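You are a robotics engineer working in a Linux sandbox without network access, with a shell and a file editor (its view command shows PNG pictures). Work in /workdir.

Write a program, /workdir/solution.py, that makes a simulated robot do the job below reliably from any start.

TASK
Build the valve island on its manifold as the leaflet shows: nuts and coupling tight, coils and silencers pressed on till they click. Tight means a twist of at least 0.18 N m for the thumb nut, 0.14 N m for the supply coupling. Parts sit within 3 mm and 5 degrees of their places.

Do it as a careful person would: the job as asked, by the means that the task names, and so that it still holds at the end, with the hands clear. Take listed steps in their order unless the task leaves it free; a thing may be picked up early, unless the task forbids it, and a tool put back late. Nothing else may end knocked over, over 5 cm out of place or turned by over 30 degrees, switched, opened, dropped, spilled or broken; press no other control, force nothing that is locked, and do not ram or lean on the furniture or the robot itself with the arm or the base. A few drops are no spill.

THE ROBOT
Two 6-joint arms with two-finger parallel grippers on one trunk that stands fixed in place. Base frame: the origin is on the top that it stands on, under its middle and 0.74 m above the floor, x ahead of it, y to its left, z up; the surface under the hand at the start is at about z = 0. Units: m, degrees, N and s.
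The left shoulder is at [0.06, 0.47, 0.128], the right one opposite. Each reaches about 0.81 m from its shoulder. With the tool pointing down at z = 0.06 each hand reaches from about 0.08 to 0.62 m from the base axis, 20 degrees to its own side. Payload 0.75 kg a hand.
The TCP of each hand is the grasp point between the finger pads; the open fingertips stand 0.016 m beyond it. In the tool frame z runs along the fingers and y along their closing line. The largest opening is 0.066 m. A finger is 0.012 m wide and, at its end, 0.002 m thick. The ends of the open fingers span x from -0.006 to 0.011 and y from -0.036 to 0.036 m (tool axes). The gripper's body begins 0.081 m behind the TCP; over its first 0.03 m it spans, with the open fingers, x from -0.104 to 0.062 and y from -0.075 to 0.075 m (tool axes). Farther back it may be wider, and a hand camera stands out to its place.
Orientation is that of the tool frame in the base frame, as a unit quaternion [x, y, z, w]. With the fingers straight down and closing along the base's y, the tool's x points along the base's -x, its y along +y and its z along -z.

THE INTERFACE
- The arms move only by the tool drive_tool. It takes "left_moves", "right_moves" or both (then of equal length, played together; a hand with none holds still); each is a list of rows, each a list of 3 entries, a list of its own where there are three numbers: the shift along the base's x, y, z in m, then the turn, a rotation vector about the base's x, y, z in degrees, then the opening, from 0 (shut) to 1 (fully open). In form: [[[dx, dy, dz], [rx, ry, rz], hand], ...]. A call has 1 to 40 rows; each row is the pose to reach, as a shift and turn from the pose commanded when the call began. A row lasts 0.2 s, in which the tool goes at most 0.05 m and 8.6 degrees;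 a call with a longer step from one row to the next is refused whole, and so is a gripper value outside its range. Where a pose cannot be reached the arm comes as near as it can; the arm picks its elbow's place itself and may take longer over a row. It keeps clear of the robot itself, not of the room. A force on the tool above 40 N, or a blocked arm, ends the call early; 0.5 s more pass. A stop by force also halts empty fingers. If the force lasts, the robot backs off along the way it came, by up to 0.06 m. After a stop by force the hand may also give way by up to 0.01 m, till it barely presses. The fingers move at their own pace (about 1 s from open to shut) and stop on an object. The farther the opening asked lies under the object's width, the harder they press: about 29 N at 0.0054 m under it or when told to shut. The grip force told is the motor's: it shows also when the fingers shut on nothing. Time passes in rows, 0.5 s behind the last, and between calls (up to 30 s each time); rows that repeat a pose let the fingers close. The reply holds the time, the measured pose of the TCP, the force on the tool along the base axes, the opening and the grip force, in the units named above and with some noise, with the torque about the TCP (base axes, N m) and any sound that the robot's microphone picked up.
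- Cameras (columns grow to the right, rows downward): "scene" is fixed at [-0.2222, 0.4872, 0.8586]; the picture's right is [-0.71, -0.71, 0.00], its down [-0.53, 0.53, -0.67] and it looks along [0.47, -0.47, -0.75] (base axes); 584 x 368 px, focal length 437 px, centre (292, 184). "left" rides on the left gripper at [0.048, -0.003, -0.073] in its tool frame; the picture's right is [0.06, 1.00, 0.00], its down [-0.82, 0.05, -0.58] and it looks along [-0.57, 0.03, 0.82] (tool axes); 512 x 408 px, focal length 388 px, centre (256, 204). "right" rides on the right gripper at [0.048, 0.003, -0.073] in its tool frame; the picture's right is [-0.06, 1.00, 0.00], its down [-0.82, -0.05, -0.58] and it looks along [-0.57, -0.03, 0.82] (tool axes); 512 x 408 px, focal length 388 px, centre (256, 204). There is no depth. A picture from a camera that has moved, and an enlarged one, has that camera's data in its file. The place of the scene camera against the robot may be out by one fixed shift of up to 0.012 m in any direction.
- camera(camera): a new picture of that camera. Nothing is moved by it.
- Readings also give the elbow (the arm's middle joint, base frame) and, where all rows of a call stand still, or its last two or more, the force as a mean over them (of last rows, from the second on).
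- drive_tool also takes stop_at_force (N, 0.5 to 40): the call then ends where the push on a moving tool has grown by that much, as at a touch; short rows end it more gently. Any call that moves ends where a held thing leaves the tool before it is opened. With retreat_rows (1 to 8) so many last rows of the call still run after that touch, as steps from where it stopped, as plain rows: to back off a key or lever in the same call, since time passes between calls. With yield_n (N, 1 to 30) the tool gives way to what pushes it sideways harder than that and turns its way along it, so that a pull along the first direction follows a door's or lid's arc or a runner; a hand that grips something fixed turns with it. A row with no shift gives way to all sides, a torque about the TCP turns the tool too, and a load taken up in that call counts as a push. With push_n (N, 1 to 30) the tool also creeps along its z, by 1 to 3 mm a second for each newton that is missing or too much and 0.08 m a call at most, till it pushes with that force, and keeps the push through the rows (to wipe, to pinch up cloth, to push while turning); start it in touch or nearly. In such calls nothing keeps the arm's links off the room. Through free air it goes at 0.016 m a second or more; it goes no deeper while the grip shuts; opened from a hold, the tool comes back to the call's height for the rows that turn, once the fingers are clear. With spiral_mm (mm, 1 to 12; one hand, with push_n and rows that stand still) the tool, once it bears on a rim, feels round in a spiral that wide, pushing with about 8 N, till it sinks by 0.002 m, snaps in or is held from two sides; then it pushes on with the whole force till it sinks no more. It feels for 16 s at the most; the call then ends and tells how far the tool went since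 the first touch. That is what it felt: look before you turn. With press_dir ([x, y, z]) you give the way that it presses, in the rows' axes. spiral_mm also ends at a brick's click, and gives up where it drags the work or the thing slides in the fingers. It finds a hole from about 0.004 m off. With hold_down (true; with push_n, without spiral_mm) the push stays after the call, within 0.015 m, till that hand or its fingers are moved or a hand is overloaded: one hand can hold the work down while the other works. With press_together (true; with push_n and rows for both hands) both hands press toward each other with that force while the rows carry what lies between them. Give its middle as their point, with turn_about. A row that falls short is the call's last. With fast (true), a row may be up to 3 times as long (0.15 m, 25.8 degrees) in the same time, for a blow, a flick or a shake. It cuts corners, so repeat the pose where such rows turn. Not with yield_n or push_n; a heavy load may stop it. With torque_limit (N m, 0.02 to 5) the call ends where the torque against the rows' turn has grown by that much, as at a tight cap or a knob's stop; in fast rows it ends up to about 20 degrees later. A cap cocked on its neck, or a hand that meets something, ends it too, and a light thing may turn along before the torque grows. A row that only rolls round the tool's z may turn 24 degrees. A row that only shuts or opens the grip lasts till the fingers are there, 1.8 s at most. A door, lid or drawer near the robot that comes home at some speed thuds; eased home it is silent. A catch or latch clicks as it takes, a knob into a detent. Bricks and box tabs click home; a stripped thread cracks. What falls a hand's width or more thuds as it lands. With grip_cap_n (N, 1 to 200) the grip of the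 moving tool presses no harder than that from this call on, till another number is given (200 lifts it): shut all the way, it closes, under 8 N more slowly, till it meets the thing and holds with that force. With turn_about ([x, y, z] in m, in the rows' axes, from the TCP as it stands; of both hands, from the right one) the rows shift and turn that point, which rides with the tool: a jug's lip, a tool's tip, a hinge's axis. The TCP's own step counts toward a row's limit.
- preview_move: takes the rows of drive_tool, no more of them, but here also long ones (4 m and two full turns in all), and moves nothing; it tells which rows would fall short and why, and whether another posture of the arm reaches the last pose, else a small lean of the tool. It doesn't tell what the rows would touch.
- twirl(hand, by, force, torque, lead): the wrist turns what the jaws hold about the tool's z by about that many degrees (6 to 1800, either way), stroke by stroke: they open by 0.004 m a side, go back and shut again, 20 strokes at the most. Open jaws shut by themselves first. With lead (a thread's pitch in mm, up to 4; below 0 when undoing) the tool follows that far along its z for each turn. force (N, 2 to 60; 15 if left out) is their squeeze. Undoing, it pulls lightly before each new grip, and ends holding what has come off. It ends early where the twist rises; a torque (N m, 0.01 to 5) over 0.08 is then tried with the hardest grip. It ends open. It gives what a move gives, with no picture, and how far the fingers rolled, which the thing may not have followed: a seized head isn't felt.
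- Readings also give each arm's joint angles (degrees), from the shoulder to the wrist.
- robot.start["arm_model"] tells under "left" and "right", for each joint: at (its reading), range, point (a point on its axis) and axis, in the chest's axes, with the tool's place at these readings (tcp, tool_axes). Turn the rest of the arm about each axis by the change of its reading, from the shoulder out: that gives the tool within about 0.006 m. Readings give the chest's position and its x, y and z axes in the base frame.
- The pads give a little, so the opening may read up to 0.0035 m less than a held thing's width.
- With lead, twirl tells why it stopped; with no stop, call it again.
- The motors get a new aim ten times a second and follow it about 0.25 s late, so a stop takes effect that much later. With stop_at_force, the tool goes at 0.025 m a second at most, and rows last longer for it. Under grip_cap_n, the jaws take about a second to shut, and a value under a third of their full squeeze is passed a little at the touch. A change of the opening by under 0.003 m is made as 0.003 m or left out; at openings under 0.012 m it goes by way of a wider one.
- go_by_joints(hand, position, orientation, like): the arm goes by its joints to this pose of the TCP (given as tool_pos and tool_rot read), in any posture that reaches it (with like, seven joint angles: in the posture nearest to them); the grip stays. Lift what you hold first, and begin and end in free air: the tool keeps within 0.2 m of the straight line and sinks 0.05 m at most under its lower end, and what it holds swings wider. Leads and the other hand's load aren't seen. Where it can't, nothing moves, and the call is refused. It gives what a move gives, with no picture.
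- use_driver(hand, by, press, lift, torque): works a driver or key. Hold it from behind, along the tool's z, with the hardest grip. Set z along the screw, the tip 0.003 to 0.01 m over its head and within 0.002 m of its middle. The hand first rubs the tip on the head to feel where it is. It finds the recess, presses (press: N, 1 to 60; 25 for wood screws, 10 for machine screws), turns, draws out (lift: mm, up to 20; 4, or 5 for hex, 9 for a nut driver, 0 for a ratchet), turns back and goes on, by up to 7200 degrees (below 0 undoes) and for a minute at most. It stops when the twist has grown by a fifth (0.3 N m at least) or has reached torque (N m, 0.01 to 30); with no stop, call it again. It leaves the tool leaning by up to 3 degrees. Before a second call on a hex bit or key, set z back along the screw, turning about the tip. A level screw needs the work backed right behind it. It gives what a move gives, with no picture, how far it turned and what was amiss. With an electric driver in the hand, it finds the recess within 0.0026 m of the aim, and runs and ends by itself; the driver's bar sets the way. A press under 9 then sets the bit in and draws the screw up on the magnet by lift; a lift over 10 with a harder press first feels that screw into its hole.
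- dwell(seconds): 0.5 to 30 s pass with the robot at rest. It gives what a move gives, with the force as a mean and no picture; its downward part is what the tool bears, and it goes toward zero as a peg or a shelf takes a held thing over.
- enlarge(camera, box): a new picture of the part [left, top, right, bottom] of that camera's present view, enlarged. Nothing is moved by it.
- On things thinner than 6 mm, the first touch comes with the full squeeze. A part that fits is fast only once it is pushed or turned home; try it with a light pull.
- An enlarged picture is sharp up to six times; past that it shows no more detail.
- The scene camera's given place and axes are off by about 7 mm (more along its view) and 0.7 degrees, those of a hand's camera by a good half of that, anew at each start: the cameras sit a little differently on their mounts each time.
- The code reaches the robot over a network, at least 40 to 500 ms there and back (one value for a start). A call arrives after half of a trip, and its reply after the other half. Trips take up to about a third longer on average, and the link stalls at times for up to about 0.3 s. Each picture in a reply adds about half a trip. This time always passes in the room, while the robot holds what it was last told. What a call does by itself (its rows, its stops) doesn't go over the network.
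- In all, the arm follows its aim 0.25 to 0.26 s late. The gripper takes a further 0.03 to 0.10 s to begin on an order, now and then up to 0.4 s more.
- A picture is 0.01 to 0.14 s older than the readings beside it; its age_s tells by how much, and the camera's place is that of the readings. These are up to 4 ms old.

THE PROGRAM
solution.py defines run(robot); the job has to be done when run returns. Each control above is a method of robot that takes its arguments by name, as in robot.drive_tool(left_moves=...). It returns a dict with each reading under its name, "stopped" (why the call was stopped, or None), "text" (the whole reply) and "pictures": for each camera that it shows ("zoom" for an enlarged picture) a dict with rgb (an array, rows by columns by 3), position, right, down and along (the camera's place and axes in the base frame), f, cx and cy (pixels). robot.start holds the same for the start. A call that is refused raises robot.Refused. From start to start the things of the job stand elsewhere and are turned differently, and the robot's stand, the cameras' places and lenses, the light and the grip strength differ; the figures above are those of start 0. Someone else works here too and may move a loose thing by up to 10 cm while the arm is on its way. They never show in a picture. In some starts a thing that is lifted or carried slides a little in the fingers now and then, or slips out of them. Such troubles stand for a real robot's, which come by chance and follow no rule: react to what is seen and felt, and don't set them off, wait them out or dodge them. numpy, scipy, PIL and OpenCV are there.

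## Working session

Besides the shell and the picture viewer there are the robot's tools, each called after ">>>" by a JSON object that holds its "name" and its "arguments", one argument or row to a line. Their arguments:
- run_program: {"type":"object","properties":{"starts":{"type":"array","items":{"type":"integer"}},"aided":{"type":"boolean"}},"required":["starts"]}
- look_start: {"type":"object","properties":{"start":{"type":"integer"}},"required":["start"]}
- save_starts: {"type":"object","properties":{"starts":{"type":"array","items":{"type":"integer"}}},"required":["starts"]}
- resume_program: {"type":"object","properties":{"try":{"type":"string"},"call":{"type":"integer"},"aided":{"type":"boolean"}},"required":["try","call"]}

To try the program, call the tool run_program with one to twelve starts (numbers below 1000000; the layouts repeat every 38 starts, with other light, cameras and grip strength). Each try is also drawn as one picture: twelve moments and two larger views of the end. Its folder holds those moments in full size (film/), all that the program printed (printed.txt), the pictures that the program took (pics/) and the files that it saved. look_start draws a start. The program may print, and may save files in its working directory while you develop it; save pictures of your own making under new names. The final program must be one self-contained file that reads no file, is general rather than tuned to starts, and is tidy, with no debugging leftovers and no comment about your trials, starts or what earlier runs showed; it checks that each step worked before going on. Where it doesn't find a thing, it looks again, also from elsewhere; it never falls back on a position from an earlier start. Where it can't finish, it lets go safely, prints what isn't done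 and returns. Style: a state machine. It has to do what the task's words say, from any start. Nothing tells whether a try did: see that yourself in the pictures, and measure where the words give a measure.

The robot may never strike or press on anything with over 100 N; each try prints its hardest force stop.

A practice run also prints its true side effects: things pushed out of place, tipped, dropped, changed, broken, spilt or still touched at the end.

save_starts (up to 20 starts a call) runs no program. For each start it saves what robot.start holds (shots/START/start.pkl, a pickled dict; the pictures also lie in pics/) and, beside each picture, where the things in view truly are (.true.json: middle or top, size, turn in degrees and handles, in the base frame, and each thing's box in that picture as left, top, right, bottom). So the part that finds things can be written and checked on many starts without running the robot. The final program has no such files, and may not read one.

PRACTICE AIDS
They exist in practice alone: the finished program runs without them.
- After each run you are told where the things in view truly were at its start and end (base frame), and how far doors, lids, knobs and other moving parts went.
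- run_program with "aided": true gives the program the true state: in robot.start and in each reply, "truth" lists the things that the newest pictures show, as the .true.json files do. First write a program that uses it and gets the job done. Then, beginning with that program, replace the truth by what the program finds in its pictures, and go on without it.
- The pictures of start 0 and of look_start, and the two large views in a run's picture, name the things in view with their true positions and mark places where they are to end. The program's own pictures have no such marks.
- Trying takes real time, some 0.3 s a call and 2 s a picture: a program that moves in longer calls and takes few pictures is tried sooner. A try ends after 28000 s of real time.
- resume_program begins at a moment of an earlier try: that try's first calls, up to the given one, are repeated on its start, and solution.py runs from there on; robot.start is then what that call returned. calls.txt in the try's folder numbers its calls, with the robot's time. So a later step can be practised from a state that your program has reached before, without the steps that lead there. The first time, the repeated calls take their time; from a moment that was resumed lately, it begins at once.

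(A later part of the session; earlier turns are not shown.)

```bash
cd /workdir; cat src/k_scene.py src/l_look.py src/m_moves.py src/n_hand.py
```

```text
# ---------------------------------------------------------------------------------------------
# What is known of the table: the seats on the manifold in the leaflet's order, and the parts.
# ---------------------------------------------------------------------------------------------

class Trouble(Exception):
    """A step did not go as it should."""


class Seat:
    """A part's place on the manifold; what it slides onto stands `entry` above that place."""

    def __init__(self, name, kind, place, height, entry):
        self.name, self.kind, self.entry = name, kind, entry
        self.local = shift(*place, DECK + height)
        self.filled = self.done = False

    def poses(self, manifold):
        return np.array([manifold @ self.local @ spin(Z, angle) for angle in range(0, 360, self.kind.period)])


def leaflet_steps():
    order = [SILVER, RED, BLANK, SILVER]
    seats = [Seat(f"{kind.name} on station {k + 1}", kind, STATIONS[k], 0, 8) for k, kind in enumerate(order)]
    seats.append(Seat("clamp bar", BAR, (0, STUDS[0][1]), STEP, STUD_TOP - STEP))
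    seats += [Seat(f"thumb nut {k + 1}", NUT, place, STEP + BAR_HEIGHT, STUD_TOP - STEP - BAR_HEIGHT) for k, place in enumerate(STUDS)]
    seats += [Seat(f"coil on station {k + 1}", COIL, (STATIONS[k][0], STEM_Y), HEAD, STEM_TOP - HEAD)
              for k, kind in enumerate(order) if kind is not BLANK]
    seats += [Seat(f"silencer {k + 1}", SILENCER, place, 0, 10) for k, place in enumerate(EXHAUSTS)]
    return seats + [Seat("supply coupling", COUPLING, SUPPLY, 0, 9.3)]


class Part:
    """A loose part, with the evidence that it is of this kind and lies so."""

    def __init__(self, evidence, kind, T):
        self.evidence, self.kind, self.T = evidence, kind, T

    @property
    def place(self):
        return apply(self.T, self.kind.shape.middle)[:2]


class Scene:
    def __init__(self, arms):
        self.arms = arms
        self.calibration = Calibration(arms)
        self.leaflet = None
        self.seats = leaflet_steps()
        self.loose = []

    @property
    def manifold(self):
        return self.calibration.manifold

    def fitted(self, but=None):
        return [(seat.kind.shape, self.manifold @ seat.local) for seat in self.seats if seat.filled and seat is not but]

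    def island(self):
        """The manifold with what is fitted on it, as one shape."""
        return joined([(MANIFOLD, np.eye(4))] + [(seat.kind.shape, seat.local) for seat in self.seats if seat.filled])

    def fixtures(self, but=None):
        return robot_stands(self.arms) + [(MANIFOLD, self.manifold), (LEAFLET, self.leaflet)] + self.fitted(but)

    def things(self, but=None):
        return self.fixtures(but) + [(part.kind.shape, part.T) for part in self.loose if part is not but]

    def relief(self, but=None):
        return Relief(self.things(but))

    def blockers(self, view):
        return [own_fingers(view)] + [(shape, T, 1.5) for shape, T in [(MANIFOLD, self.manifold)] + self.fitted()]

    def colours(self, view):
        return Colours(view, covered(view, self.fixtures(), 4))

    def missing(self, kind):
        needed = sum(seat.kind is kind and not seat.filled for seat in self.seats)
        return needed - sum(part.kind is kind for part in self.loose)


def settled(kind, T):
    """The pose, laid flat on the table in the nearest way that the part can lie."""
    rest = max(kind.rests, key=lambda rest: rest[2, :3] @ T[2, :3])
    turn = T[:3, :3] @ rest[:3, :3].T
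    angle = np.degrees(np.arctan2(turn[1, 0] - turn[0, 1], turn[0, 0] + turn[1, 1]))
    return place_on_table(*apply(T, kind.shape.middle)[:2], angle) @ rest


# ---------------------------------------------------------------------------------------------
# Looking round: the survey of the table, and close looks.
# ---------------------------------------------------------------------------------------------

# The camera's distance from the shoulder, its bearing toward the middle, the tool's angle from upright.
SURVEY = [(260, -10, 147), (400, 0, 140), (250, 25, 147), (400, 25, 135), (400, 48, 128), (420, 65, 140), (400, 80, 147), (250, 70, 147)]


def overlook(arm, radius, bearing, tilt, height=420):
    T = spin(Z, arm.chain.hand * bearing) @ spin(Y, tilt) @ spin(Z, arm.chain.hand * 168)
    camera = arm.chain.shoulder * [1, 1, 0] + apply(spin(Z, arm.chain.hand * bearing), [radius, 0, height])
    return pose(camera - T[:3, :3] @ arm.mount[:3, 3], T[:3, :3])


class Eyes:
    def __init__(self, scene):
        self.scene = scene
        self.busy = None

    def travel(self, arm, goals, relief=None, load=np.zeros((0, 3))):
        """Takes the arm to the first of the goals to which there is a clear way."""
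        if self.busy not in (None, arm):
            self.park()
        self.busy = arm
        relief = relief or self.scene.relief()
        for goal in goals[:12]:
            path = route(arm, goal, relief, load)
            if path is not None:
                stop = arm.follow(path)
                if stop:
                    raise Trouble(f"the {arm.name} arm was stopped: {stop}")
                return
        raise Trouble(f"no clear way for the {arm.name} arm")

    def park(self):
        if self.busy:
            self.travel(self.busy, [overlook(self.busy, *SURVEY[0])])
            self.busy = None

    def look_at(self, arm, point, distance, near=None, **options):
        relief = self.scene.relief()
        arm.drift, arm.opening = np.eye(4), OPEN
        self.travel(arm, vantages(arm, point, distance, relief, arm.q if near is None else near, **options), relief)
        return arm.look()

    def survey(self):
        arms, views = self.scene.arms, []
        for arm in arms:
            arm.go(drawn_in(arm, shift(z=45) @ arm.tool, 380))
        arms[1].go(overlook(arms[1], *SURVEY[0]))
        for arm in arms:
            for stop in SURVEY:
                arm.go(overlook(arm, *stop))
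                views.append(arm.look())
            arm.go(overlook(arm, *SURVEY[0]))
        return views

    def find_manifold(self, views):
        calibration, arms = self.scene.calibration, self.scene.arms
        for arm in arms:
            calibration.sight_fingers(arm, [view for view in views if view.arm is arm])
        refresh(views)

        def shown(view, T):
            return Contour(MANIFOLD, T, view, [own_fingers(view)]).weight.sum()

        middle = shift((PLATE[0] + PLATE[1]) / 2)
        guess = guess_manifold(views, robot_stands(arms))
        best = [view for arm in arms for view in sorted((v for v in views if v.arm is arm), key=lambda v: -shown(v, guess))[:2]]
        ways = [[seek_manifold(view, [guess @ middle @ spin(Z, end + angle) @ inv(middle) for angle in range(-12, 13, 3)],
                               [own_fingers(view)], 70) for view in best] for end in (0, 180)]
        fits = max(ways, key=lambda fits: sum(f.amount for f in fits))
        for view, found in zip(best, fits):
            if found.quality > 0.6:
                calibration.sight_manifold(view, found)
        T = max(fits, key=lambda f: f.amount).T
        calibration.manifold = place_on_table(*T[:2, 3], heading(T))
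        calibration.solve()
        refresh(views)
        calibration.sightings = []
        for view in views:
            if shown(view, calibration.manifold) > 50:
                self.sight_manifold(view, 16)
        calibration.solve()
        refresh(views)

    def sight_manifold(self, view, span):
        found = seek_manifold(view, [self.scene.manifold], [own_fingers(view)], span)
        note('sighting', view.arm.name, found.quality, found.amount, twist_of(inv(self.scene.manifold) @ found.T))
        if found.quality > 0.6:
            self.scene.calibration.sight_manifold(view, found)

    def find_leaflet(self, views):
        guess = guess_leaflet(views, robot_stands(self.scene.arms) + [(MANIFOLD, self.scene.manifold)])
        T = fit(LEAFLET, guess, views, belief([10, 10, 1, 0.1, 0.1, 3]), (), (12, 8, 5)).T
        self.scene.leaflet = place_on_table(*T[:2, 3], heading(T))

    def calibrate_close(self, views):
        for arm in self.scene.arms[::-1]:
            ends = apply(self.scene.manifold, [(x, 0, DECK) for x in (-98, 70)])
            point = min(ends, key=lambda end: norm(end - arm.chain.shoulder))
            for azimuth in (0, 90, 180, 270):
                try:
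                    view = self.look_at(arm, point, 190, azimuths=range(azimuth - 30, azimuth + 31, 15))
                except Trouble as trouble:
                    note(trouble)
                    continue
                self.sight_manifold(view, 10)
                self.scene.calibration.solve()
        refresh(views)

    def take_stock(self, views):
        scene = self.scene
        colours = [scene.colours(view) for view in views]
        bar = guess_bar(colours)
        scene.loose = [Part(100, BAR, bar)]
        for c in colours:
            c.hidden |= cover(c.view, BAR.shape, bar, 7)
        doubtful = []
        for place in odd_places(colours)[:24]:
            best = sorted(colours, key=lambda c: -c.share_seen(place) - norm(c.view.camera[:2, 3] - place) / 4000)[:2]
            best = [c for c in best if c.share_seen(place) > 0.5]
            if best and all(norm(part.place - place) > 20 for part in scene.loose[1:]):
                first, second = recognise(place, best, scene.blockers)[:2]
                part = Part(first[0], first[1], settled(*first[1:]))
                note('stock', place, [(k.name, round(s)) for s, k, _ in (first, second)])
                if first[0] > 45 and first[0] > 1.6 * second[0]:
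                    scene.loose.append(part)
                else:
                    doubtful.append(part)
        while doubtful and any(scene.missing(kind) > 0 for kind in SMALL_KINDS):
            part = max(doubtful, key=lambda part: part.evidence * (1 if scene.missing(part.kind) > 0 else 0.4))
            doubtful.remove(part)
            if any(norm(other.place - part.place) < 20 for other in scene.loose[1:]):
                continue
            arm = min(scene.arms, key=lambda arm: norm(arm.chain.shoulder[:2] - part.place) - 100 * (arm is self.busy))
            try:
                view = self.look_at(arm, np.r_[part.place, 12], 200)
            except Trouble as trouble:
                note(trouble)
                continue
            found = recognise(part.place, [scene.colours(view)], scene.blockers)
            note('close', part.place, [(k.name, round(s)) for s, k, _ in found[:3]])
            keep('close', place=part.place, camera=view.camera)
            score, kind, T = found[0]
            if score > 25 and scene.missing(kind) > 0:
                scene.loose.append(Part(score, kind, settled(kind, T)))

    def check_part(self, arm, part, near):
        """Looks at a loose part from close by; tells whether it is there, and notes how it lies."""
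        scene = self.scene
        point = np.r_[part.place, 12]
        view = self.look_at(arm, point, 260 if part.kind is BAR else 160, near)
        colours = scene.colours(view)
        found = recognise(part.place, [colours], scene.blockers, [BAR] if part.kind is BAR else SMALL_KINDS, 14)
        score, kind, T = found[0]
        close = fit(kind.shape, T, [view], on_table(T, lift=1.5), scene.blockers(view), (2.5, 1.2, 0.6))
        flat = settled(kind, close.T)
        lift = (apply(close.T, kind.shape.middle) - apply(flat, kind.shape.middle))[2]
        note('check', part.kind.name, [(k.name, round(s)) for s, k, _ in found[:3]], close.quality, lift, twist_of(inv(part.T) @ flat))
        keep('check', kind=kind.name, T=close.T, camera=view.camera)
        if kind is not part.kind or score < 20:
            return False
        arm.drift = shift(z=-lift)
        part.T = flat
        return True


# ---------------------------------------------------------------------------------------------
# Choosing the next move: straight to the seat, or by way of the table, to change arm or grip.
# ---------------------------------------------------------------------------------------------

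PICK_PLAY, SEAT_PLAY = 14, 4
RELAY_COST = 3.0


class Move:
    """Take `part` with this arm and grip to the pose `goal`, which is on the table if `relay`."""

    def __init__(self, cost, part, arm, grip, goal, relay):
        self.cost, self.part, self.arm, self.grip, self.goal, self.relay = cost, part, arm, grip, goal, relay


def free_spots(arms, relief, radius):
    """Roomy places on the table: some that both arms reach, and some for each arm alone."""
    room = cv2.distanceTransform((relief.height < 0).astype(np.uint8), cv2.DIST_L2, 3)
    cells = grid(10).reshape(-1, 2)
    room = room[tuple((cells - Relief.CORNER).astype(int).T)]
    reach = np.array([np.linalg.norm(cells - arm.chain.shoulder[:2], axis=1) for arm in arms])
    spots = []
    for count, merit in [(9, np.minimum(room, 60) - np.maximum(reach.max(0) - 520, 0) / 2)] + [
            (3, np.minimum(room, 130) - np.abs(own - 400) / 3 - np.abs(cells[:, 1]) / 8) for own in reach]:
        merit = np.where((room > radius + 8) & (cells[:, 0] > 40), merit, -np.inf)
        for _ in range(count):
            best = np.argmax(merit)
            if np.isfinite(merit[best]):
                spots.append(cells[best])
                merit[np.linalg.norm(cells - cells[best], axis=1) < 30] = -np.inf
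    return spots


def choose_move(scene, seat, part):
    arms, kind, relief = scene.arms, part.kind, scene.relief(but=part)
    goals = seat.poses(scene.manifold)
    at_seat = np.array([grip_costs(arm, kind, goals, relief, SEAT_PLAY, care=3) for arm in arms])
    tilt = np.degrees(np.arccos(np.clip(-kind.grips[:, 2, 2], -1, 1)))
    at_seat[..., tilt > kind.seating_tilt + 1] = np.inf
    pick = np.array([grip_costs(arm, kind, part.T[None], relief, PICK_PLAY)[0] for arm in arms])
    finish = onward = at_seat.min(1)
    if (pick + finish).min() > RELAY_COST:
        stops = np.array([place_on_table(*spot, angle) @ rest for spot in free_spots(arms, relief, kind.shape.radius)
                          for angle in range(0, 360, 30) for rest in kind.rests])
        at_stop = np.array([grip_costs(arm, kind, stops, relief, PICK_PLAY) for arm in arms])
        for _ in range(3):
            via = at_stop + (at_stop + onward[:, None]).min((0, 2))[:, None] + RELAY_COST
            onward = np.minimum(finish, via.min(1))
    a, grip = np.unravel_index(np.argmin(pick + onward), pick.shape)
    relay = onward[a, grip] < finish[a, grip]
    goal = stops[np.argmin(via[a, :, grip])] if relay else goals[np.argmin(at_seat[a, :, grip])]
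    return Move(pick[a, grip] + onward[a, grip], part, arms[a], grip, goal, relay)


# ---------------------------------------------------------------------------------------------
# Handling a part: picking it up, setting it down, and sliding it onto its seat.
# ---------------------------------------------------------------------------------------------

class Handling:
    """One move of one part. `held` is the part's pose in the tool's frame."""

    def __init__(self, eyes, move):
        self.eyes, self.scene, self.arm, self.part, self.goal = eyes, eyes.scene, move.arm, move.part, move.goal
        self.kind = move.part.kind
        self.held = inv(self.kind.grips[move.grip])
        self.width = self.kind.widths[move.grip]

    @property
    def part_pose(self):
        return self.arm.tool @ self.held

    def tool_for(self, T):
        return T @ inv(self.held)

    def lift(self, height, step=20):
        return self.arm.go(drawn_in(self.arm, shift(z=height) @ self.arm.tool) if height > 25 else shift(z=height) @ self.arm.tool, step)

    def pick(self):
        arm, part = self.arm, self.part
        grasp = self.tool_for(part.T)
        top = apply(part.T, self.kind.shape.corners)[:, 2].max()
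        arm.opening = min(self.width + PICK_PLAY, OPEN)
        rise = top + 8 - apply(grasp, fingers(round(arm.opening)).corners)[:, 2].min()
        self.eyes.travel(arm, [drawn_in(arm, shift(z=rise) @ grasp)])
        stop = arm.go(grasp, 10)
        note('at grasp', twist_of(inv(grasp) @ arm.tool), stop)
        if np.abs(twist_of(inv(grasp) @ arm.tool)[:3]).max() > 1.8:
            arm.go(grasp, 10)
            note('at grasp', twist_of(inv(grasp) @ arm.tool), stop)
        self.held = inv(arm.tool) @ part.T
        arm.grip(0)
        note('gripped', arm.width, self.width, arm.reply[arm.name + '_gripper_force'], twist_of(inv(grasp) @ arm.tool))
        self.scene.loose.remove(part)
        nominal = inv(grasp) @ part.T
        self.held = shift(*(self.held - nominal)[:3, 3] * [1, 0, 1]) @ nominal
        stop = self.lift(20)
        note('lifted', arm.width, stop)

    def carry(self, height):
        load = apply(self.held, self.kind.shape.probes)
        self.eyes.travel(self.arm, [drawn_in(self.arm, self.tool_for(shift(z=height) @ self.goal))], load=load)

    def measure_held(self, view, reaches=(3, 1.5, 0.7)):
        tool = self.arm.tool
        A = adjoint(shift(z=-8) @ self.held)
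        prior = A.T @ belief([3, 0.5, 3, 1.2, 4, 1.2]) @ A
        found = fit(self.kind.shape, tool @ self.held, [view], prior, [own_fingers(view, 0.8)], reaches)
        keep('held', kind=self.kind.name, T=found.T, before=tool @ self.held, camera=view.camera, mount=self.arm.mount)
        note('held', found.quality, found.amount, twist_of(inv(self.held) @ inv(tool) @ found.T))
        self.held = inv(tool) @ found.T

    def measure_island(self, view, reaches=(4, 2.5, 1.2, 0.6)):
        arm, manifold = self.arm, self.scene.manifold
        blockers = [own_fingers(view), (self.kind.shape, self.part_pose, 1.5)]
        found = fit(self.scene.island(), manifold, [view], as_seen(view, manifold, 2, 0.7), blockers, reaches)
        keep('island', T=found.T, camera=view.camera, filled=[s.filled for s in self.scene.seats])
        change = manifold @ inv(found.T)
        note('island', found.quality, found.amount, twist_of(inv(self.goal) @ change @ self.goal))
        arm.drift = change @ arm.drift

    def error(self):
        return twist_of(inv(self.goal) @ self.part_pose)

    def align(self, seat):
        arm = self.arm
        for height in (seat.entry + 22, seat.entry + 4):
            if height > seat.entry + 10:
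                self.carry(height)
            else:
                arm.go(self.tool_for(shift(z=height) @ self.goal), 8)
            view = arm.look()
            self.measure_held(view)
            self.measure_island(view)
            note('error', self.error())
        if norm(self.error()[:2]) > 2.5 or abs(self.error()[2] - height) > 2:
            arm.go(self.tool_for(shift(z=height) @ self.goal), 8)
            note('error', self.error())
        for _ in range(5):
            error = self.error()
            if norm(error[:2]) < 0.9 and (abs(error[5]) < 40 / self.kind.shape.radius or self.kind.period < 90):
                break
            arm.nudge(self.held[:3, 3], self.goal[:3, 3], -error[5] * (self.kind.period > 90))
            note('nudged', self.error())

    def sink(self, to):
        arm = self.arm
        stop = arm.go(shift(z=to - self.error()[2]) @ arm.tool, 4, free=False, hold=2)
        note('sunk', to, self.error(), arm.force, stop, arm.reply.get('sound'))

    def release(self):
        arm = self.arm
        arm.grip(self.width + SEAT_PLAY)
        note('released', arm.width, self.error())
        self.lift(25, 8)
        self.lift(30)

    def set_down(self):
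        arm = self.arm
        self.carry(30)
        self.measure_held(arm.look())
        arm.go(self.tool_for(shift(z=6) @ self.goal), 10)
        self.sink(-5)
        self.part.T = settled(self.kind, self.part_pose)
        self.release()
        self.scene.loose.append(self.part)
```

```bash
cd /workdir; cat dev/shim.py dev/aid.py dev/e13.py dev/off.py dev/hv.py dev/lg.py dev/pp.py
```

```text
import pickle, time, traceback
class LogRobot:
    def __init__(s,robot):
        s._r=robot; s.Refused=robot.Refused; s.start=robot.start; s._log=[]; s._rec('start',{},robot.start,0); s._notes=open('notes.txt','w')
    def _rec(s,name,kw,r,dt):
        e={k:v for k,v in r.items() if k!='pictures'}
        e['pictures']={c:{k:v for k,v in p.items() if k!='rgb'} for c,p in r.get('pictures',{}).items()}
        s._log.append(dict(name=name,kw=kw,r=e,dt=dt,extra=[]))
    def __getattr__(s,name):
        f=getattr(s._r,name)
        def call(**kw):
            t=time.time(); r=f(**kw); s._rec(name,kw,r,time.time()-t); return r
        return call
    def _save(s):
        pickle.dump(s._log,open('log.pkl','wb')); s._notes.flush()
LOG=[None]
def _fmt(x):
    if isinstance(x,(float,np.floating)): return '%.2f'%x
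    if isinstance(x,(list,tuple)): return '('+' '.join(_fmt(y) for y in x)+')'
    if isinstance(x,np.ndarray): return '['+' '.join(_fmt(y) for y in x)+']'
    return str(x)
def note(*a):
    print(len(LOG[0]._log)-1+BASE[0],*[_fmt(x) for x in a],file=LOG[0]._notes)
def keep(tag,**d): LOG[0]._log[-1]['extra'].append((tag,d))
BASE=[0]
_KINDS={k.name:k for k in SMALL_KINDS+[BAR]}
def snapshot(eyes,tag=''):
    sc=eyes.scene; cal=sc.calibration
    d=dict(call=len(LOG[0]._log)-1+BASE[0],busy=eyes.busy and eyes.busy.name,manifold=cal.manifold,leaflet=sc.leaflet,
      arms={a.name:{k:v for k,v in vars(a).items() if k not in('robot','chain','reply')} for a in sc.arms},
      chains={a.name:vars(a.chain) for a in sc.arms},
      fs={a.name:v for a,v in cal.finger_sightings.items()},sight=[(s[0].name,)+s[1:] for s in cal.sightings],
      seats=[{k:v for k,v in vars(s).items() if k!='kind'} for s in sc.seats],
      loose=[dict(vars(p),kind=p.kind.name) for p in sc.loose])
    pickle.dump(d,open('snap_%d.pkl'%d['call'],'wb')); note('SNAP',tag); LOG[0]._save()
def restore(robot,d):
    arms=[]
    for n,v in d['arms'].items():
        a=Arm.__new__(Arm); vars(a).update(v); a.robot=robot; a.chain=Chain.__new__(Chain); vars(a.chain).update(d['chains'][n]); arms.append(a)
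    A={a.name:a for a in arms}; sc=Scene(arms); cal=sc.calibration
    cal.manifold=d['manifold']; sc.leaflet=d['leaflet']; cal.finger_sightings={A[n]:v for n,v in d['fs'].items()}; cal.sightings=[(A[s[0]],)+s[1:] for s in d['sight']]
    for s,v in zip(sc.seats,d['seats']): vars(s).update({k:x for k,x in v.items() if k not in('local','entry','name')})
    for v in d['loose']:
        p=Part(v['evidence'],_KINDS[v['kind']],v['T']); vars(p).update({k:x for k,x in v.items() if k!='kind'}); sc.loose.append(p)
    BASE[0]=d['call']
    if LOG[0]: LOG[0]._log[0]['base']=d['call']
    return sc,A.get(d['busy'])
_run=run
def run(robot):
    LOG[0]=r=LogRobot(robot)
    try: _run(r)
    except Exception:
        print(traceback.format_exc()[-1200:])
    finally: r._save()

NAMES={'silver air valve':'silver valve','red air valve':'red valve','solenoid coil':'coil','exhaust silencer':'silencer'}
def true_part(t):
    k=_KINDS[NAMES.get(t['name'],t['name'])]; c=np.array(t['centre'])*1000
    rest=k.rests[0]
    if k in (COUPLING,SILENCER) and t['tilt']<20: rest=k.rests[-1]
    return Part(100,k,shift(c[0],c[1])@spin(Z,t['yaw']+(270 if k is COUPLING else 0))@rest)
def true_stock(scene):
    out=[]
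    for e in LOG[0]._log:
        for t in e['r'].get('truth',[]):
            if t['name']!='leaflet':
                p=true_part(t)
                if all(norm(p.place-o.place)>10 for o in out): out.append(p)
    scene.loose=out
def truth_note(kind,high=0.045):
    for t in LOG[0]._log[-1]['r'].get('truth',[]):
        if NAMES.get(t['name'],t['name'])==kind.name and t['centre'][2]>high: note('   TRUE',t['name'],np.array(t['centre'])*1000,t['yaw'],t['tilt'])
def aided_check(eyes,move):
    part=move.part
    if not eyes.check_part(move.arm,part,move.arm.joints_for(part.T@part.kind.grips[move.grip])):
        ps=[true_part(t) for t in LOG[0]._log[-1]['r'].get('truth',[]) if NAMES.get(t['name'],t['name'])==part.kind.name and t['centre'][2]<0.04]
        note('CHECK FAILED',[p.place for p in ps])
        if ps:
            p=min(ps,key=lambda p:norm(p.place-part.place)); part.T=p.T
    truth_note(part.kind,0)
def begin(robot):
    if SNAP:
        scene,busy=restore(robot,SNAP); eyes=Eyes(scene); eyes.busy=busy
        return scene,eyes
    scene=Scene([Arm(robot,h) for h in('left','right')]); eyes=Eyes(scene)
    views=eyes.survey(); eyes.find_manifold(views); eyes.find_leaflet(views)
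    true_stock(scene)
    eyes.calibrate_close(views)
    note([a.offset for a in scene.arms],twist_of(scene.manifold),len(scene.loose))
    snapshot(eyes,'stock')
    return scene,eyes

def run(robot):
    scene,eyes=begin(robot)
    for seat in scene.seats:
        for attempt in range(4):
            if seat.filled: break
            move=min((choose_move(scene,seat,p) for p in scene.loose if p.kind is seat.kind),key=lambda m:m.cost)
            note('MOVE',seat.name,move.arm.name,move.grip,move.cost,move.relay,move.goal[:3,3])
            aided_check(eyes,move)
            move=choose_move(scene,seat,move.part)
            note('MOVE',seat.name,move.arm.name,move.grip,move.cost,move.relay,move.goal[:3,3])
            if not np.isfinite(move.cost): return
            h=Handling(eyes,move); h.pick(); arm=move.arm
            if move.relay: h.set_down(); snapshot(eyes,'relayed'); continue
            h.align(seat); snapshot(eyes,'aligned')
            h.sink(seat.entry-4)
            if seat.kind in (NUT,COUPLING):
                h.sink(seat.entry-9)
                for k in range(3):
                    arm.read(robot.twirl(hand=arm.name,by=1800,lead=1.25,torque=0.3,force=15)); arm.opening=arm.width; arm.lag=np.zeros(6)
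                    note('twirl',h.error(),arm.reply['stopped'],arm.reply['text'][:400].replace('\n',' | '))
                    if 'twist' in arm.reply['text']: break
                h.lift(25,8); h.lift(30)
            else:
                h.sink(-4)
                if seat.kind in (COIL,SILENCER):
                    for d in (-12,-22,-32):
                        h.sink(d); note(arm.reply['text'][-200:].replace('\n',' | '))
                        if 'click' in arm.reply['text']: break
                    h.sink(-3)
                h.release()
            seat.filled=True
            arm.grip(OPEN); arm.look(); truth_note(seat.kind)
            snapshot(eyes,'placed')
# offline helpers: rebuild arms and views from a run folder
from util import *
import time
G={}
def load_all(g):
    for f in sorted(glob.glob('/workdir/src/*.py')): exec(compile(open(f).read(),f,'exec'),g)
class FakeRobot: pass
def open_run(d,g):
    L=load_run(d)
    r=FakeRobot(); r.start=L[0]['r']
    for c,p in r.start['pictures'].items(): p['rgb']=np.array(Image.open(f'{d}/pics/000_{c}.png').convert('RGB'))
    A={h:g['Arm'](r,h) for h in ('left','right')}
    return L,r,A
def view_at(L,i,A):
    e=L[i]; a=A[e['kw']['camera']]
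    for j in range(i,-1,-1):
        if a.name+'_gripper_width' in L[j]['r']: a.width=1000*L[j]['r'][a.name+'_gripper_width']; break
    v=a.view_of(pic(e)); v.i=i; return v
def truth0(n):
    d=json.load(open(glob.glob(f'/workdir/shots/{n%38}/pics/*scene.true.json')[0]))
    out={}
    for f in glob.glob(f'/workdir/shots/{n%38}/pics/*.true.json'):
        d=json.load(open(f))
        for t in (d if isinstance(d,list) else d['things']): out[(t['name'],tuple(t['centre']))]=t
    return list(out.values())
def calibrated(d,g):
    globals().update(g)
    L,r,A=open_run(d,g)
    V=[view_at(L,i,A) for i,e in enumerate(L) if e['name']=='camera'][:16]
    cal=Calibration(list(A.values()))
    for a in A.values(): cal.sight_fingers(a,[v for v in V if v.arm is a])
    refresh(V)
    st=robot_stands(A.values())
    T=guess_manifold(V,st)
    mid=shift(x=(PLATE[0]+PLATE[1])/2)
    size=lambda v,T: Contour(MANIFOLD,T,v,[own_fingers(v)]).weight.sum()
    best=[v for a in A.values() for v in sorted((v for v in V if v.arm is a),key=lambda v:-size(v,T))[:2]]
    fs=[[seek_manifold(v,[T@mid@spin(Z,fl+d)@inv(mid) for d in range(-9,10,3)],[own_fingers(v)],60) for v in best] for fl in (0,180)]
    fs=max(fs,key=lambda f:sum(x.amount for x in f))
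    for v,f in zip(best,fs): cal.sight_manifold(v,f)
    cal.manifold=place_on_table(*fs[0].T[:2,3],heading(fs[0].T)); cal.solve(); refresh(V)
    cal.sightings=[]
    for v in V:
        if size(v,cal.manifold)>50:
            f=seek_manifold(v,[cal.manifold],[own_fingers(v)],16)
            if f.quality>0.6: cal.sight_manifold(v,f)
    cal.solve(); refresh(V)
    return L,A,V,cal,st
NAMES={'silver air valve':'silver valve','red air valve':'red valve','solenoid coil':'coil','exhaust silencer':'silencer'}
def tname(t): return NAMES.get(t['name'],t['name'])
def tcentre(t): return np.array(t['centre'])*1000
def thead(t): return t['yaw']+(270 if t['name']=='supply coupling' else 0)
def phead(kind,T): return heading(T,2) if abs(T[2,2])<.5 else heading(T)
def load_dev(g):
    load_all(g); g['run']=None
    exec(open('/workdir/dev/shim.py').read(),g)
    g['note']=lambda *a: print(*[g['_fmt'](x) for x in a]); g['keep']=lambda *a,**k:None
def at_call(run,call,g):
    d=f'/workdir/runs/{run.replace("_","_start")}'
    n=max(k for k in (int(f.split('_')[-1][:-4]) for f in glob.glob(d+'/snap_*')) if k<=call)
    sc,busy=g['restore'](None,pickle.load(open(f'{d}/snap_{n}.pkl','rb')))
    L=load_run(d); b=L[0]['base']
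    for e in L[n-b+1:call-b+1]:
        for a in sc.arms:
            if a.name+'_moves' in e['kw']: a.read(e['r']); a.opening=e['kw'][a.name+'_moves'][-1][2]*66
    return sc,L
# hv.py cols run:calls  -> hover pictures with the fitted shapes
from off import *
load_all(globals())
KINDS={k.name:k for k in SMALL_KINDS+[BAR]}
cols=int(sys.argv[1]); sc=float(sys.argv[2]); ims=[]
for a in sys.argv[3:]:
    r,cs=a.split(':'); L=load_run(f'/workdir/runs/{r.replace("_","_start")}')
    for c in cs.split(','):
        e=L[int(c)-L[0]['base']]; X_=dict(e['extra']); cont=[]; B=[]
        cam=[d['camera'] for d in X_.values() if 'camera' in d]
        v=View(pic(e),cam[0] if cam else np.eye(4))
        if 'held' in X_:
            d=X_['held']; w=[1000*x['r'][e['kw']['camera']+'_gripper_width'] for x in L[:int(c)-L[0]['base']] if e['kw']['camera']+'_gripper_width' in x['r']][-1]
            F=(fingers(round(w)),d['camera']@inv(d['mount']),0.8)
            cont+=[Contour(KINDS[d['kind']].shape,d['T'],v,[F]),Contour(F[0],F[1],v,[(KINDS[d['kind']].shape,d['T'],0)])]; B=[F,(KINDS[d['kind']].shape,d['T'],1.5)]
        if 'island' in X_:
            d=X_['island']; S=joined([(MANIFOLD,np.eye(4))]+[(s.kind.shape,s.local) for s,f in zip(leaflet_steps(),d['filled']) if f])
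            cont.append(Contour(S,d['T'],v,B))
        if 'check' in X_:
            d=X_['check']; cont.append(Contour(KINDS[d['kind']].shape,d['T'],v))
        ims.append(draw(v,cont,sc,f'{r}:{c}'))
save(ims,cols)
# lg.py run a b : log of calls
from util import *
r=sys.argv[1]; L=load_run(f'/workdir/runs/{r.replace("_","_start")}'); b=L[0]['base']
for i in range(int(sys.argv[2]),int(sys.argv[3])+1):
    e=L[i-b]; r=e['r']; h='left' if 'left_moves' in e['kw'] or e['kw'].get('hand')=='left' else 'right'
    if h+'_tool_pos' not in r or e['name'] in('camera','enlarge'): print(i,e['name']); continue
    rows=e['kw'].get(h+'_moves'); o={k:v for k,v in e['kw'].items() if 'moves' not in k}
    print(i,e['name'],o,h,*((len(rows),np.array(rows[-1][0])*1000,np.array(rows[-1][1]),round(rows[-1][2]*66,1)) if rows else ()),'->',np.array(r[h+'_tool_pos'])*1000,np.array(r[h+'_joint angles'])[[0,1,3,4,5,6]],np.array(r[h+'_force']),r[h+'_gripper_width'],r['stopped'] or '')
    if len(sys.argv)>4: print('      ',r['text'][-int(sys.argv[4]):].replace('\n',' | '))
# pp.py cols scale run:call run:call ... -> dev/a.png (pictures by call number)
import sys,glob,numpy as np,cv2,pickle
sys.path.insert(0,'/workdir/dev')
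from util import *
cols=int(sys.argv[1]); sc=float(sys.argv[2]); ims=[]; cache={}
for a in sys.argv[3:]:
    r,cs=a.split(':'); d=glob.glob(f'/workdir/runs/{r.replace("_","_start")}')[0]
    if d not in cache: cache[d]=load_run(d)
    for c in cs.split(','):
        L=cache[d]; i=int(c)-L[0].get('base',0)
        while not L[i]['r']['pictures']: i-=1
        im=pic(L[i])['rgb']; im=cv2.resize(im,None,fx=sc,fy=sc,interpolation=cv2.INTER_AREA if sc<1 else cv2.INTER_CUBIC)
        cv2.putText(im,f'{r}:{c}',(3,14),0,0.5,(255,0,255),1); ims.append(im)
save(ims,cols)
```

```bash
cd /workdir; cut -c1-230 runs/020_start0/notes.txt | grep -n "" | sed -n '/clamp bar/,$p' | grep -v SNAP | head -170
```

```text
119:154 MOVE clamp bar left 2 5.14 False [285.69 -68.24 66.00]
120:158 check clamp bar ((clamp bar 322)) 0.89 -1.85 [-5.08 -0.31 0.00 0.00 0.00 179.97]
121:158    TRUE clamp bar [301.00 395.00 5.00] -156.00 0
122:158 MOVE clamp bar left 2 5.14 False [285.69 -68.24 66.00]
123:160 at grasp [-0.21 0.54 -1.47 -0.13 -0.12 0.28] None
124:161 gripped 15.10 16 29.30 [-0.34 0.65 -1.65 -0.04 -0.26 -0.05]
125:162 lifted 15.10 None
126:165 held 0.85 105.34 [-0.26 -0.03 1.28 0.01 1.63 0.11]
127:165 island 0.64 89.09 [0.30 1.76 -1.78 -0.57 -0.43 -0.12]
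128:165 error [-0.69 5.07 34.14 -0.40 0.48 -0.37]
129:167 held 0.90 112.19 [-0.02 -0.10 -0.53 0.01 0.18 0.00]
130:167 island 0.72 114.80 [-0.27 -0.11 -0.42 0.04 0.16 -0.04]
131:167 error [0.05 -1.93 28.06 -0.23 0.77 0.04]
132:168 error [1.08 -1.12 26.45 0.06 0.07 0.10]
133:169 nudged [-0.42 0.40 27.14 0.33 0.48 -0.22]
135:170 sunk 16.00 [-1.45 -0.00 19.85 0.09 0.72 -0.09] [4.10 -7.80 8.40] None None
136:171 sunk -4 [-5.98 -1.90 19.01 -0.73 2.82 0.22] [-4.50 11.30 7.00] None None
137:172 released 20.20 [-4.09 -1.81 5.92 -0.28 1.33 0.25]
138:176    TRUE clamp bar [279.00 -77.00 91.00] -90.00 0
140:176 MOVE thumb nut 1 left 56 0.00 False [285.60 29.76 76.00]
141:178 check thumb nut ((thumb nut 66) (silencer 35) (coil 4)) 0.77 2.63 [4.70 6.57 0.00 0.00 0.00 25.72]
142:178    TRUE thumb nut [458.00 155.00 8.00] -27.00 0
143:178    TRUE thumb nut [423.00 52.00 8.00] -139.00 0
144:178 MOVE thumb nut 1 left 0 0.00 False [285.60 29.76 76.00]
145:180 at grasp [-0.28 1.01 2.14 0.16 -0.13 -0.09] None
146:181 at grasp [0.27 -0.08 -1.12 -0.03 -0.02 -0.10] None
147:182 gripped 24.80 25.60 29.30 [0.10 0.04 -1.34 -0.04 -0.10 -0.18]
148:183 lifted 24.80 None
149:185 held 0.74 45.88 [0.26 -3.14 -4.14 -2.29 -0.69 0.11]
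150:185 island 0.65 242.57 [-0.60 1.13 1.55 -0.23 0.02 -0.27]
151:185 error [-0.39 -4.21 27.60 -2.33 -0.93 -0.22]
152:187 held 0.73 46.19 [-0.27 -0.93 -0.85 -1.88 0.67 0.03]
153:187 island 0.65 232.59 [0.17 -0.37 0.23 0.22 0.10 0.07]
154:187 error [0.96 -1.32 16.62 -2.17 0.61 0.15]
155:188 error [1.29 -0.95 16.75 -0.47 -0.19 0.12]
156:189 nudged [-0.81 0.47 16.86 -0.11 0.36 0.16]
157:190 nudged [-0.44 0.07 16.93 -0.26 0.26 0.16]
159:191 sunk 6.00 [-0.49 0.05 15.36 -0.79 -0.11 0.02] [0.60 -1.70 12.50] None None
160:192 sunk 1.00 [-0.19 -0.84 11.36 -1.55 -0.63 -0.14] [-0.20 -0.40 9.80] None None
161:193 twirl [-2.12 8.32 9.30 -0.31 9.05 -143.60] the grip shut on nothing clock: 489.3 | left_tool_pos: [0.2824, 0.0329, 0.1099] | left_tool_rot: [0.876, -0.479, -0.001, -0.059] | left_force: [-0.5, -0.4, -1.0] | left_mean force: [-
162:194 twirl [-2.18 8.52 9.30 -0.32 9.10 -143.60] the jaws are shut, and hold nothing clock: 491.4 | left_tool_pos: [0.2824, 0.033, 0.1099] | left_tool_rot: [0.876, -0.479, -0.001, -0.059] | left_force: [0.1, 0.1, 0.2] | left_mean fo
163:195 twirl [-2.09 8.69 9.21 -0.32 9.14 -143.59] the jaws are shut, and hold nothing clock: 493.5 | left_tool_pos: [0.2825, 0.0332, 0.1098] | left_tool_rot: [0.876, -0.479, -0.001, -0.059] | left_force: [-0.4, -0.4, -0.6] | left_mea
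164:199    TRUE thumb nut [304.00 13.00 57.00] -19.00 90
166:199 MOVE thumb nut 2 left 28 3.52 True [120.00 -40.00 0.00]
167:202 check thumb nut ((thumb nut 67) (silencer 38) (coil 2)) 0.76 2.24 [-8.56 2.37 0.00 0.00 0.00 139.27]
168:202    TRUE thumb nut [304.00 13.00 57.00] -19.00 90
169:202    TRUE thumb nut [423.00 52.00 8.00] -139.00 0
170:202 MOVE thumb nut 2 left 0 3.61 True [120.00 -40.00 0.00]
171:205 at grasp [0.83 0.70 -2.08 0.15 -0.12 -0.15] None
172:206 at grasp [0.85 0.63 0.84 0.14 0.00 -0.00] None
173:207 gripped 24.30 25.60 29.10 [0.90 0.90 0.50 -0.01 0.08 -0.02]
174:208 lifted 24.30 None
175:210 held 0.73 44.61 [-0.00 -4.60 -4.80 -4.06 -0.19 -0.14]
176:212 sunk -5 [-0.13 -0.59 -3.72 -0.35 0.23 -0.21] [0.30 3.30 -0.30] None None
177:213 released 29.20 [0.01 -1.22 -2.71 -0.42 0.16 -0.24]
179:215 MOVE thumb nut 2 right 0 0.00 False [285.78 -166.24 76.00]
180:218 check thumb nut ((supply coupling 22) (thumb nut 6) (silencer -3)) 0.32 -1.34 [-1.07 8.92 0.00 0.00 0.00 -22.39]
181:218 CHECK FAILED ([108.00 -37.00])
182:218    TRUE thumb nut [304.00 13.00 57.00] -19.00 90
183:218    TRUE thumb nut [108.00 -37.00 8.00] -108.00 0
184:218 MOVE thumb nut 2 right 84 1.00 False [285.78 -166.24 76.00]
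185:220 at grasp [0.20 1.75 -0.79 -0.11 0.00 0.21] None
186:221 gripped 20.20 25.60 29.40 [0.43 1.73 -0.80 -0.12 0.08 0.25]
187:222 lifted 20.20 None
188:224 held 0.25 13.86 [-0.72 1.23 2.84 6.78 4.09 0.03]
189:224 island 0.56 191.31 [0.92 -1.24 -0.64 0.08 0.23 0.28]
190:224 error [0.03 -0.38 37.46 6.88 4.24 0.30]
191:226 held 0.20 11.90 [-0.21 -0.76 2.73 7.60 3.97 0.08]
192:226 island 0.58 170.91 [-0.44 -0.07 0.13 -0.19 -0.33 -0.10]
193:226 error [-0.61 0.18 16.38 7.23 3.76 -0.21]
194:227 error [-0.24 1.59 15.12 0.60 0.03 0.07]
195:228 nudged [0.10 1.03 15.57 0.44 0.04 0.08]
196:229 nudged [0.04 0.92 15.56 0.42 0.04 0.15]
197:230 nudged [-0.11 -1.25 16.03 -0.19 0.07 0.18]
198:231 nudged [-0.02 -0.79 15.90 -0.01 -0.02 0.19]
200:232 sunk 6.00 [-0.03 -1.30 8.29 -0.10 0.05 0.02] [-1.30 0.80 6.40] None None
201:233 sunk 1.00 [0.00 -1.33 8.33 0.49 0.03 -0.01] [-0.20 2.70 14.40] None None
202:234 twirl [-0.80 1.09 8.89 20.69 -35.07 -139.20] the twist at the wrist rose to the torque asked for clock: 616.3 | left_tool_pos: [0.3121, 0.5261, 0.3259] | left_tool_rot: [0.962, -0.04, 0.257, -0.084] | left_force: [-0.3, 0.5, -
203:238    TRUE thumb nut [304.00 13.00 57.00] -19.00 90
205:238 MOVE coil on station 1 right 2 1.00 False [314.64 -11.22 78.00]
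206:240 check coil ((coil 101) (silencer 25) (blanking block 13)) 0.78 0.34 [-9.58 0.88 0.00 0.00 0.00 -0.21]
207:240    TRUE solenoid coil [404.00 -64.00 14.00] -114.00 0
208:240    TRUE solenoid coil [443.00 -256.00 14.00] -73.00 0
209:240    TRUE solenoid coil [387.00 -316.00 14.00] -163.00 0
210:240 MOVE coil on station 1 right 2 1.00 False [314.64 -11.22 78.00]
211:242 at grasp [0.61 -2.47 0.46 0.11 -0.01 0.32] None
212:243 at grasp [-0.55 1.31 0.87 -0.21 -0.05 -0.29] None
213:244 gripped 23.00 24 28.80 [-0.25 1.18 0.78 -0.19 -0.00 -0.18]
214:245 lifted 23.00 None
215:247 held 0.51 83.83 [-0.09 -5.37 5.01 -15.33 1.03 0.66]
216:247 island 0.68 231.27 [0.57 0.00 -0.33 -0.22 0.22 0.22]
217:247 error [3.07 -6.03 52.34 -15.58 1.06 0.52]
218:249 held 0.50 82.51 [-0.19 0.37 0.24 0.90 0.75 0.02]
219:249 island 0.60 174.10 [-0.28 -0.03 0.49 0.09 -0.12 0.00]
220:249 error [-2.21 0.11 31.13 1.07 0.69 0.46]
221:250 nudged [-2.27 0.18 31.26 0.94 0.82 0.03]
222:251 nudged [2.07 -0.33 31.26 0.80 -0.43 -0.00]
223:252 nudged [-1.88 0.39 31.31 0.95 0.77 -0.01]
224:253 nudged [1.48 -0.37 31.07 0.74 -0.33 0.17]
225:254 nudged [0.52 -0.05 31.50 0.88 0.35 -0.47]
227:255 sunk 22.00 [-1.53 0.42 31.40 1.75 1.02 0.12] [-1.80 0.00 8.60] None None
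228:256 sunk -4 [-9.56 4.84 29.78 4.40 4.20 1.06] [-1.30 2.50 22.30] None None
229:257 sunk -12 [-14.12 12.22 22.84 6.89 7.00 1.67] [-1.80 -6.30 17.50] None None
230:257 lbow: [0.1111, -0.2882, 0.369] | right joints allow a turn about the tool's z of: [260.0, -80.0] | chest position: [0.0, 0.0, 0.1281] | chest axes: [[1.0, 0.0, 0.0002], [0.0, 1.0, 0.0], [-0.0002, 0.0, 1.0]]
231:258 sunk -22 [-13.05 25.13 -9.15 8.78 7.39 1.98] [7.10 3.00 8.40] None None
232:258 bow: [0.1169, -0.2801, 0.3609] | right joints allow a turn about the tool's z of: [260.0, -90.0] | chest position: [0.0, 0.0, 0.1281] | chest axes: [[1.0, 0.0, 0.0001], [0.0, 1.0, 0.0], [-0.0001, 0.0, 1.0]]
233:259 sunk -32 [-14.60 32.60 -10.83 10.62 8.22 2.82] [0.50 -2.50 13.90] None None
234:259 _elbow: [0.118, -0.28, 0.3601] | right joints allow a turn about the tool's z of: [250.0, -90.0] | chest position: [0.0, 0.0, 0.1281] | chest axes: [[1.0, 0.0, 0.0002], [0.0, 1.0, 0.0], [-0.0002, 0.0, 1.0]]
235:260 sunk -3 [-14.26 32.53 -5.02 10.53 8.09 2.94] [0.00 -2.10 -0.80] None None
236:261 released 28.10 [-14.18 33.38 -4.34 10.83 8.18 2.81]
238:265 MOVE coil on station 2 right 0 1.49 False [314.67 -49.22 78.00]
239:267 check coil ((coil 83) (blanking block 22) (silencer 15)) 0.74 1.02 [0.58 9.46 0.00 0.00 0.00 1.10]
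240:267    TRUE solenoid coil [404.00 -64.00 14.00] -114.00 0
241:267    TRUE solenoid coil [443.00 -256.00 14.00] -73.00 0
242:267    TRUE solenoid coil [456.00 62.00 12.00] -114.00 90
243:267 MOVE coil on station 2 right 0 1.59 False [314.67 -49.22 78.00]
244:270 at grasp [-0.26 -0.00 1.36 -0.06 -0.00 0.33] None
245:271 gripped 23.10 24 28.40 [-0.18 0.05 1.27 -0.11 0.02 0.30]
246:272 lifted 23.10 None
247:274 held 0.65 109.05 [-0.16 -1.32 -0.14 0.78 0.22 -0.87]
248:274 island 0.37 171.97 [0.08 0.43 0.27 0.06 -0.30 0.25]
249:274 error [1.73 -2.98 45.92 0.96 -0.46 -0.51]
250:276 held 0.63 105.37 [0.06 0.03 -0.16 0.26 -0.12 0.12]
251:276 island 0.41 169.64 [0.57 -0.10 -0.66 0.18 0.51 -0.22]
252:276 error [0.84 0.39 29.15 0.41 0.44 -0.13]
253:277 nudged [-0.69 0.38 29.54 0.07 0.79 -0.13]
255:278 sunk 22.00 [-1.86 1.23 22.40 0.17 0.89 -0.17] [1.70 3.80 0.30] None None
256:279 sunk -4 [-3.96 2.53 21.77 1.35 2.81 -0.12] [-4.70 -6.30 18.70] None None
257:280 sunk -12 [-2.49 4.47 -2.13 1.92 2.96 -0.01] [-0.80 -4.80 9.30] None None
258:280 3, -0.305, 0.3659] | right joints allow a turn about the tool's z of: [290.0, -50.0] | chest position: [0.0, 0.0, 0.1281] | chest axes: [[1.0, 0.0, 0.0001], [0.0, 1.0, 0.0], [-0.0001, 0.0, 1.0]] | heard: snap
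259:281 sunk -22 [-1.67 4.67 -2.30 2.55 3.76 -0.04] [-6.20 -8.50 15.70] None None
260:281 elbow: [0.1551, -0.308, 0.369] | right joints allow a turn about the tool's z of: [290.0, -50.0] | chest position: [0.0, 0.0, 0.1281] | chest axes: [[1.0, 0.0, 0.0002], [0.0, 1.0, 0.0], [-0.0002, 0.0, 1.0]]
261:282 sunk -32 [-2.22 5.73 -5.36 3.65 5.20 0.07] [-8.30 -14.50 19.90] None None
262:282 lbow: [0.1532, -0.312, 0.3729] | right joints allow a turn about the tool's z of: [290.0, -50.0] | chest position: [0.0, 0.0, 0.1281] | chest axes: [[1.0, 0.0, 0.0002], [0.0, 1.0, 0.0], [-0.0002, 0.0, 1.0]]
263:283 sunk -3 [-2.23 5.89 -2.50 3.59 5.09 0.18] [0.90 2.40 -1.60] None None
264:284 released 27.70 [-2.58 6.03 -2.47 3.63 5.18 0.17]
265:288    TRUE solenoid coil [312.00 -51.00 92.00] -89.00 0
267:288 MOVE coil on station 4 right 0 1.03 False [314.75 -125.22 78.00]
268:291 check coil ((coil 108) (silencer 21) (blanking block 17)) 0.79 -0.80 [-5.21 6.22 0.00 0.00 0.00 0.48]
269:291    TRUE solenoid coil [404.00 -64.00 14.00] -114.00 0
270:291    TRUE solenoid coil [312.00 -51.00 92.00] -89.00 0
271:291    TRUE solenoid coil [456.00 62.00 12.00] -114.00 90
272:291 MOVE coil on station 4 right 0 0.12 False [314.75 -125.22 78.00]
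273:294 at grasp [-0.43 -0.38 -0.32 -0.06 -0.08 -0.11] None
274:295 gripped 23.00 24 29.30 [0.25 -0.72 -0.86 0.04 -0.17 0.11]
275:296 lifted 23.00 None
276:298 held 0.69 107.48 [-0.12 0.13 0.43 1.07 0.13 -0.50]
277:298 island 0.42 128.76 [0.16 0.98 -1.25 -0.45 -0.35 0.30]
278:298 error [2.14 0.52 42.75 0.50 -0.95 0.05]
279:300 held 0.71 106.93 [0.14 -0.04 0.02 -0.10 -0.20 0.53]
280:300 island 0.42 126.79 [-0.21 -0.28 -0.36 0.21 -0.19 -0.08]
281:300 error [-0.99 1.15 34.04 0.46 0.22 -0.06]
282:301 error [-0.78 0.31 30.93 -0.01 0.29 0.43]
284:302 sunk 22.00 [-0.54 -0.52 21.42 0.03 0.34 0.35] [2.30 2.40 -0.70] None None
285:303 sunk -4 [-1.19 0.27 0.41 0.47 0.73 0.05] [1.10 1.20 8.50] None None
286:304 sunk -12 [-1.70 0.36 -0.53 0.96 1.29 -0.19] [-2.00 -2.70 13.50] None None
287:304 79, 0.4022] | right joints allow a turn about the tool's z of: [300.0, -50.0] | chest position: [0.0, 0.0, 0.1281] | chest axes: [[1.0, 0.0, 0.0001], [0.0, 1.0, -0.0001], [-0.0001, 0.0001, 1.0]] | heard: snap
288:305 sunk -22 [-1.70 0.91 -0.83 1.97 2.33 -0.39] [-1.00 -1.90 -0.10] stopped in row 11 (right hand): the force on the tool passed its limit at 43 N (the readings are from after the stop); the commanded pose is now the measured one 
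289:305 ] | stops so far: 1, the hardest at 43 N | stopped in row 11 (right hand): the force on the tool passed its limit at 43 N (the readings are from after the stop); the commanded pose is now the measured one
290:306 sunk -32 [-2.79 2.79 -4.16 3.60 4.38 -0.63] [-9.90 -12.10 24.50] None None
291:306 allow a turn about the tool's z of: [300.0, -50.0] | chest position: [0.0, 0.0, 0.1281] | chest axes: [[1.0, 0.0, 0.0003], [0.0, 1.0, -0.0001], [-0.0003, 0.0001, 1.0]] | stops so far: 1, the hardest at 43 N
292:307 sunk -3 [-2.71 2.81 0.79 3.38 4.53 -0.63] [-0.70 -0.10 -3.40] None None
293:308 released 27.70 [-3.28 3.27 1.07 3.49 4.69 -0.64]
294:312    TRUE solenoid coil [313.00 -127.00 92.00] -90.00 0
295:312    TRUE solenoid coil [312.00 -51.00 92.00] -89.00 0
297:312 MOVE silencer 1 left 0 inf False [328.60 29.80 44.00]
```

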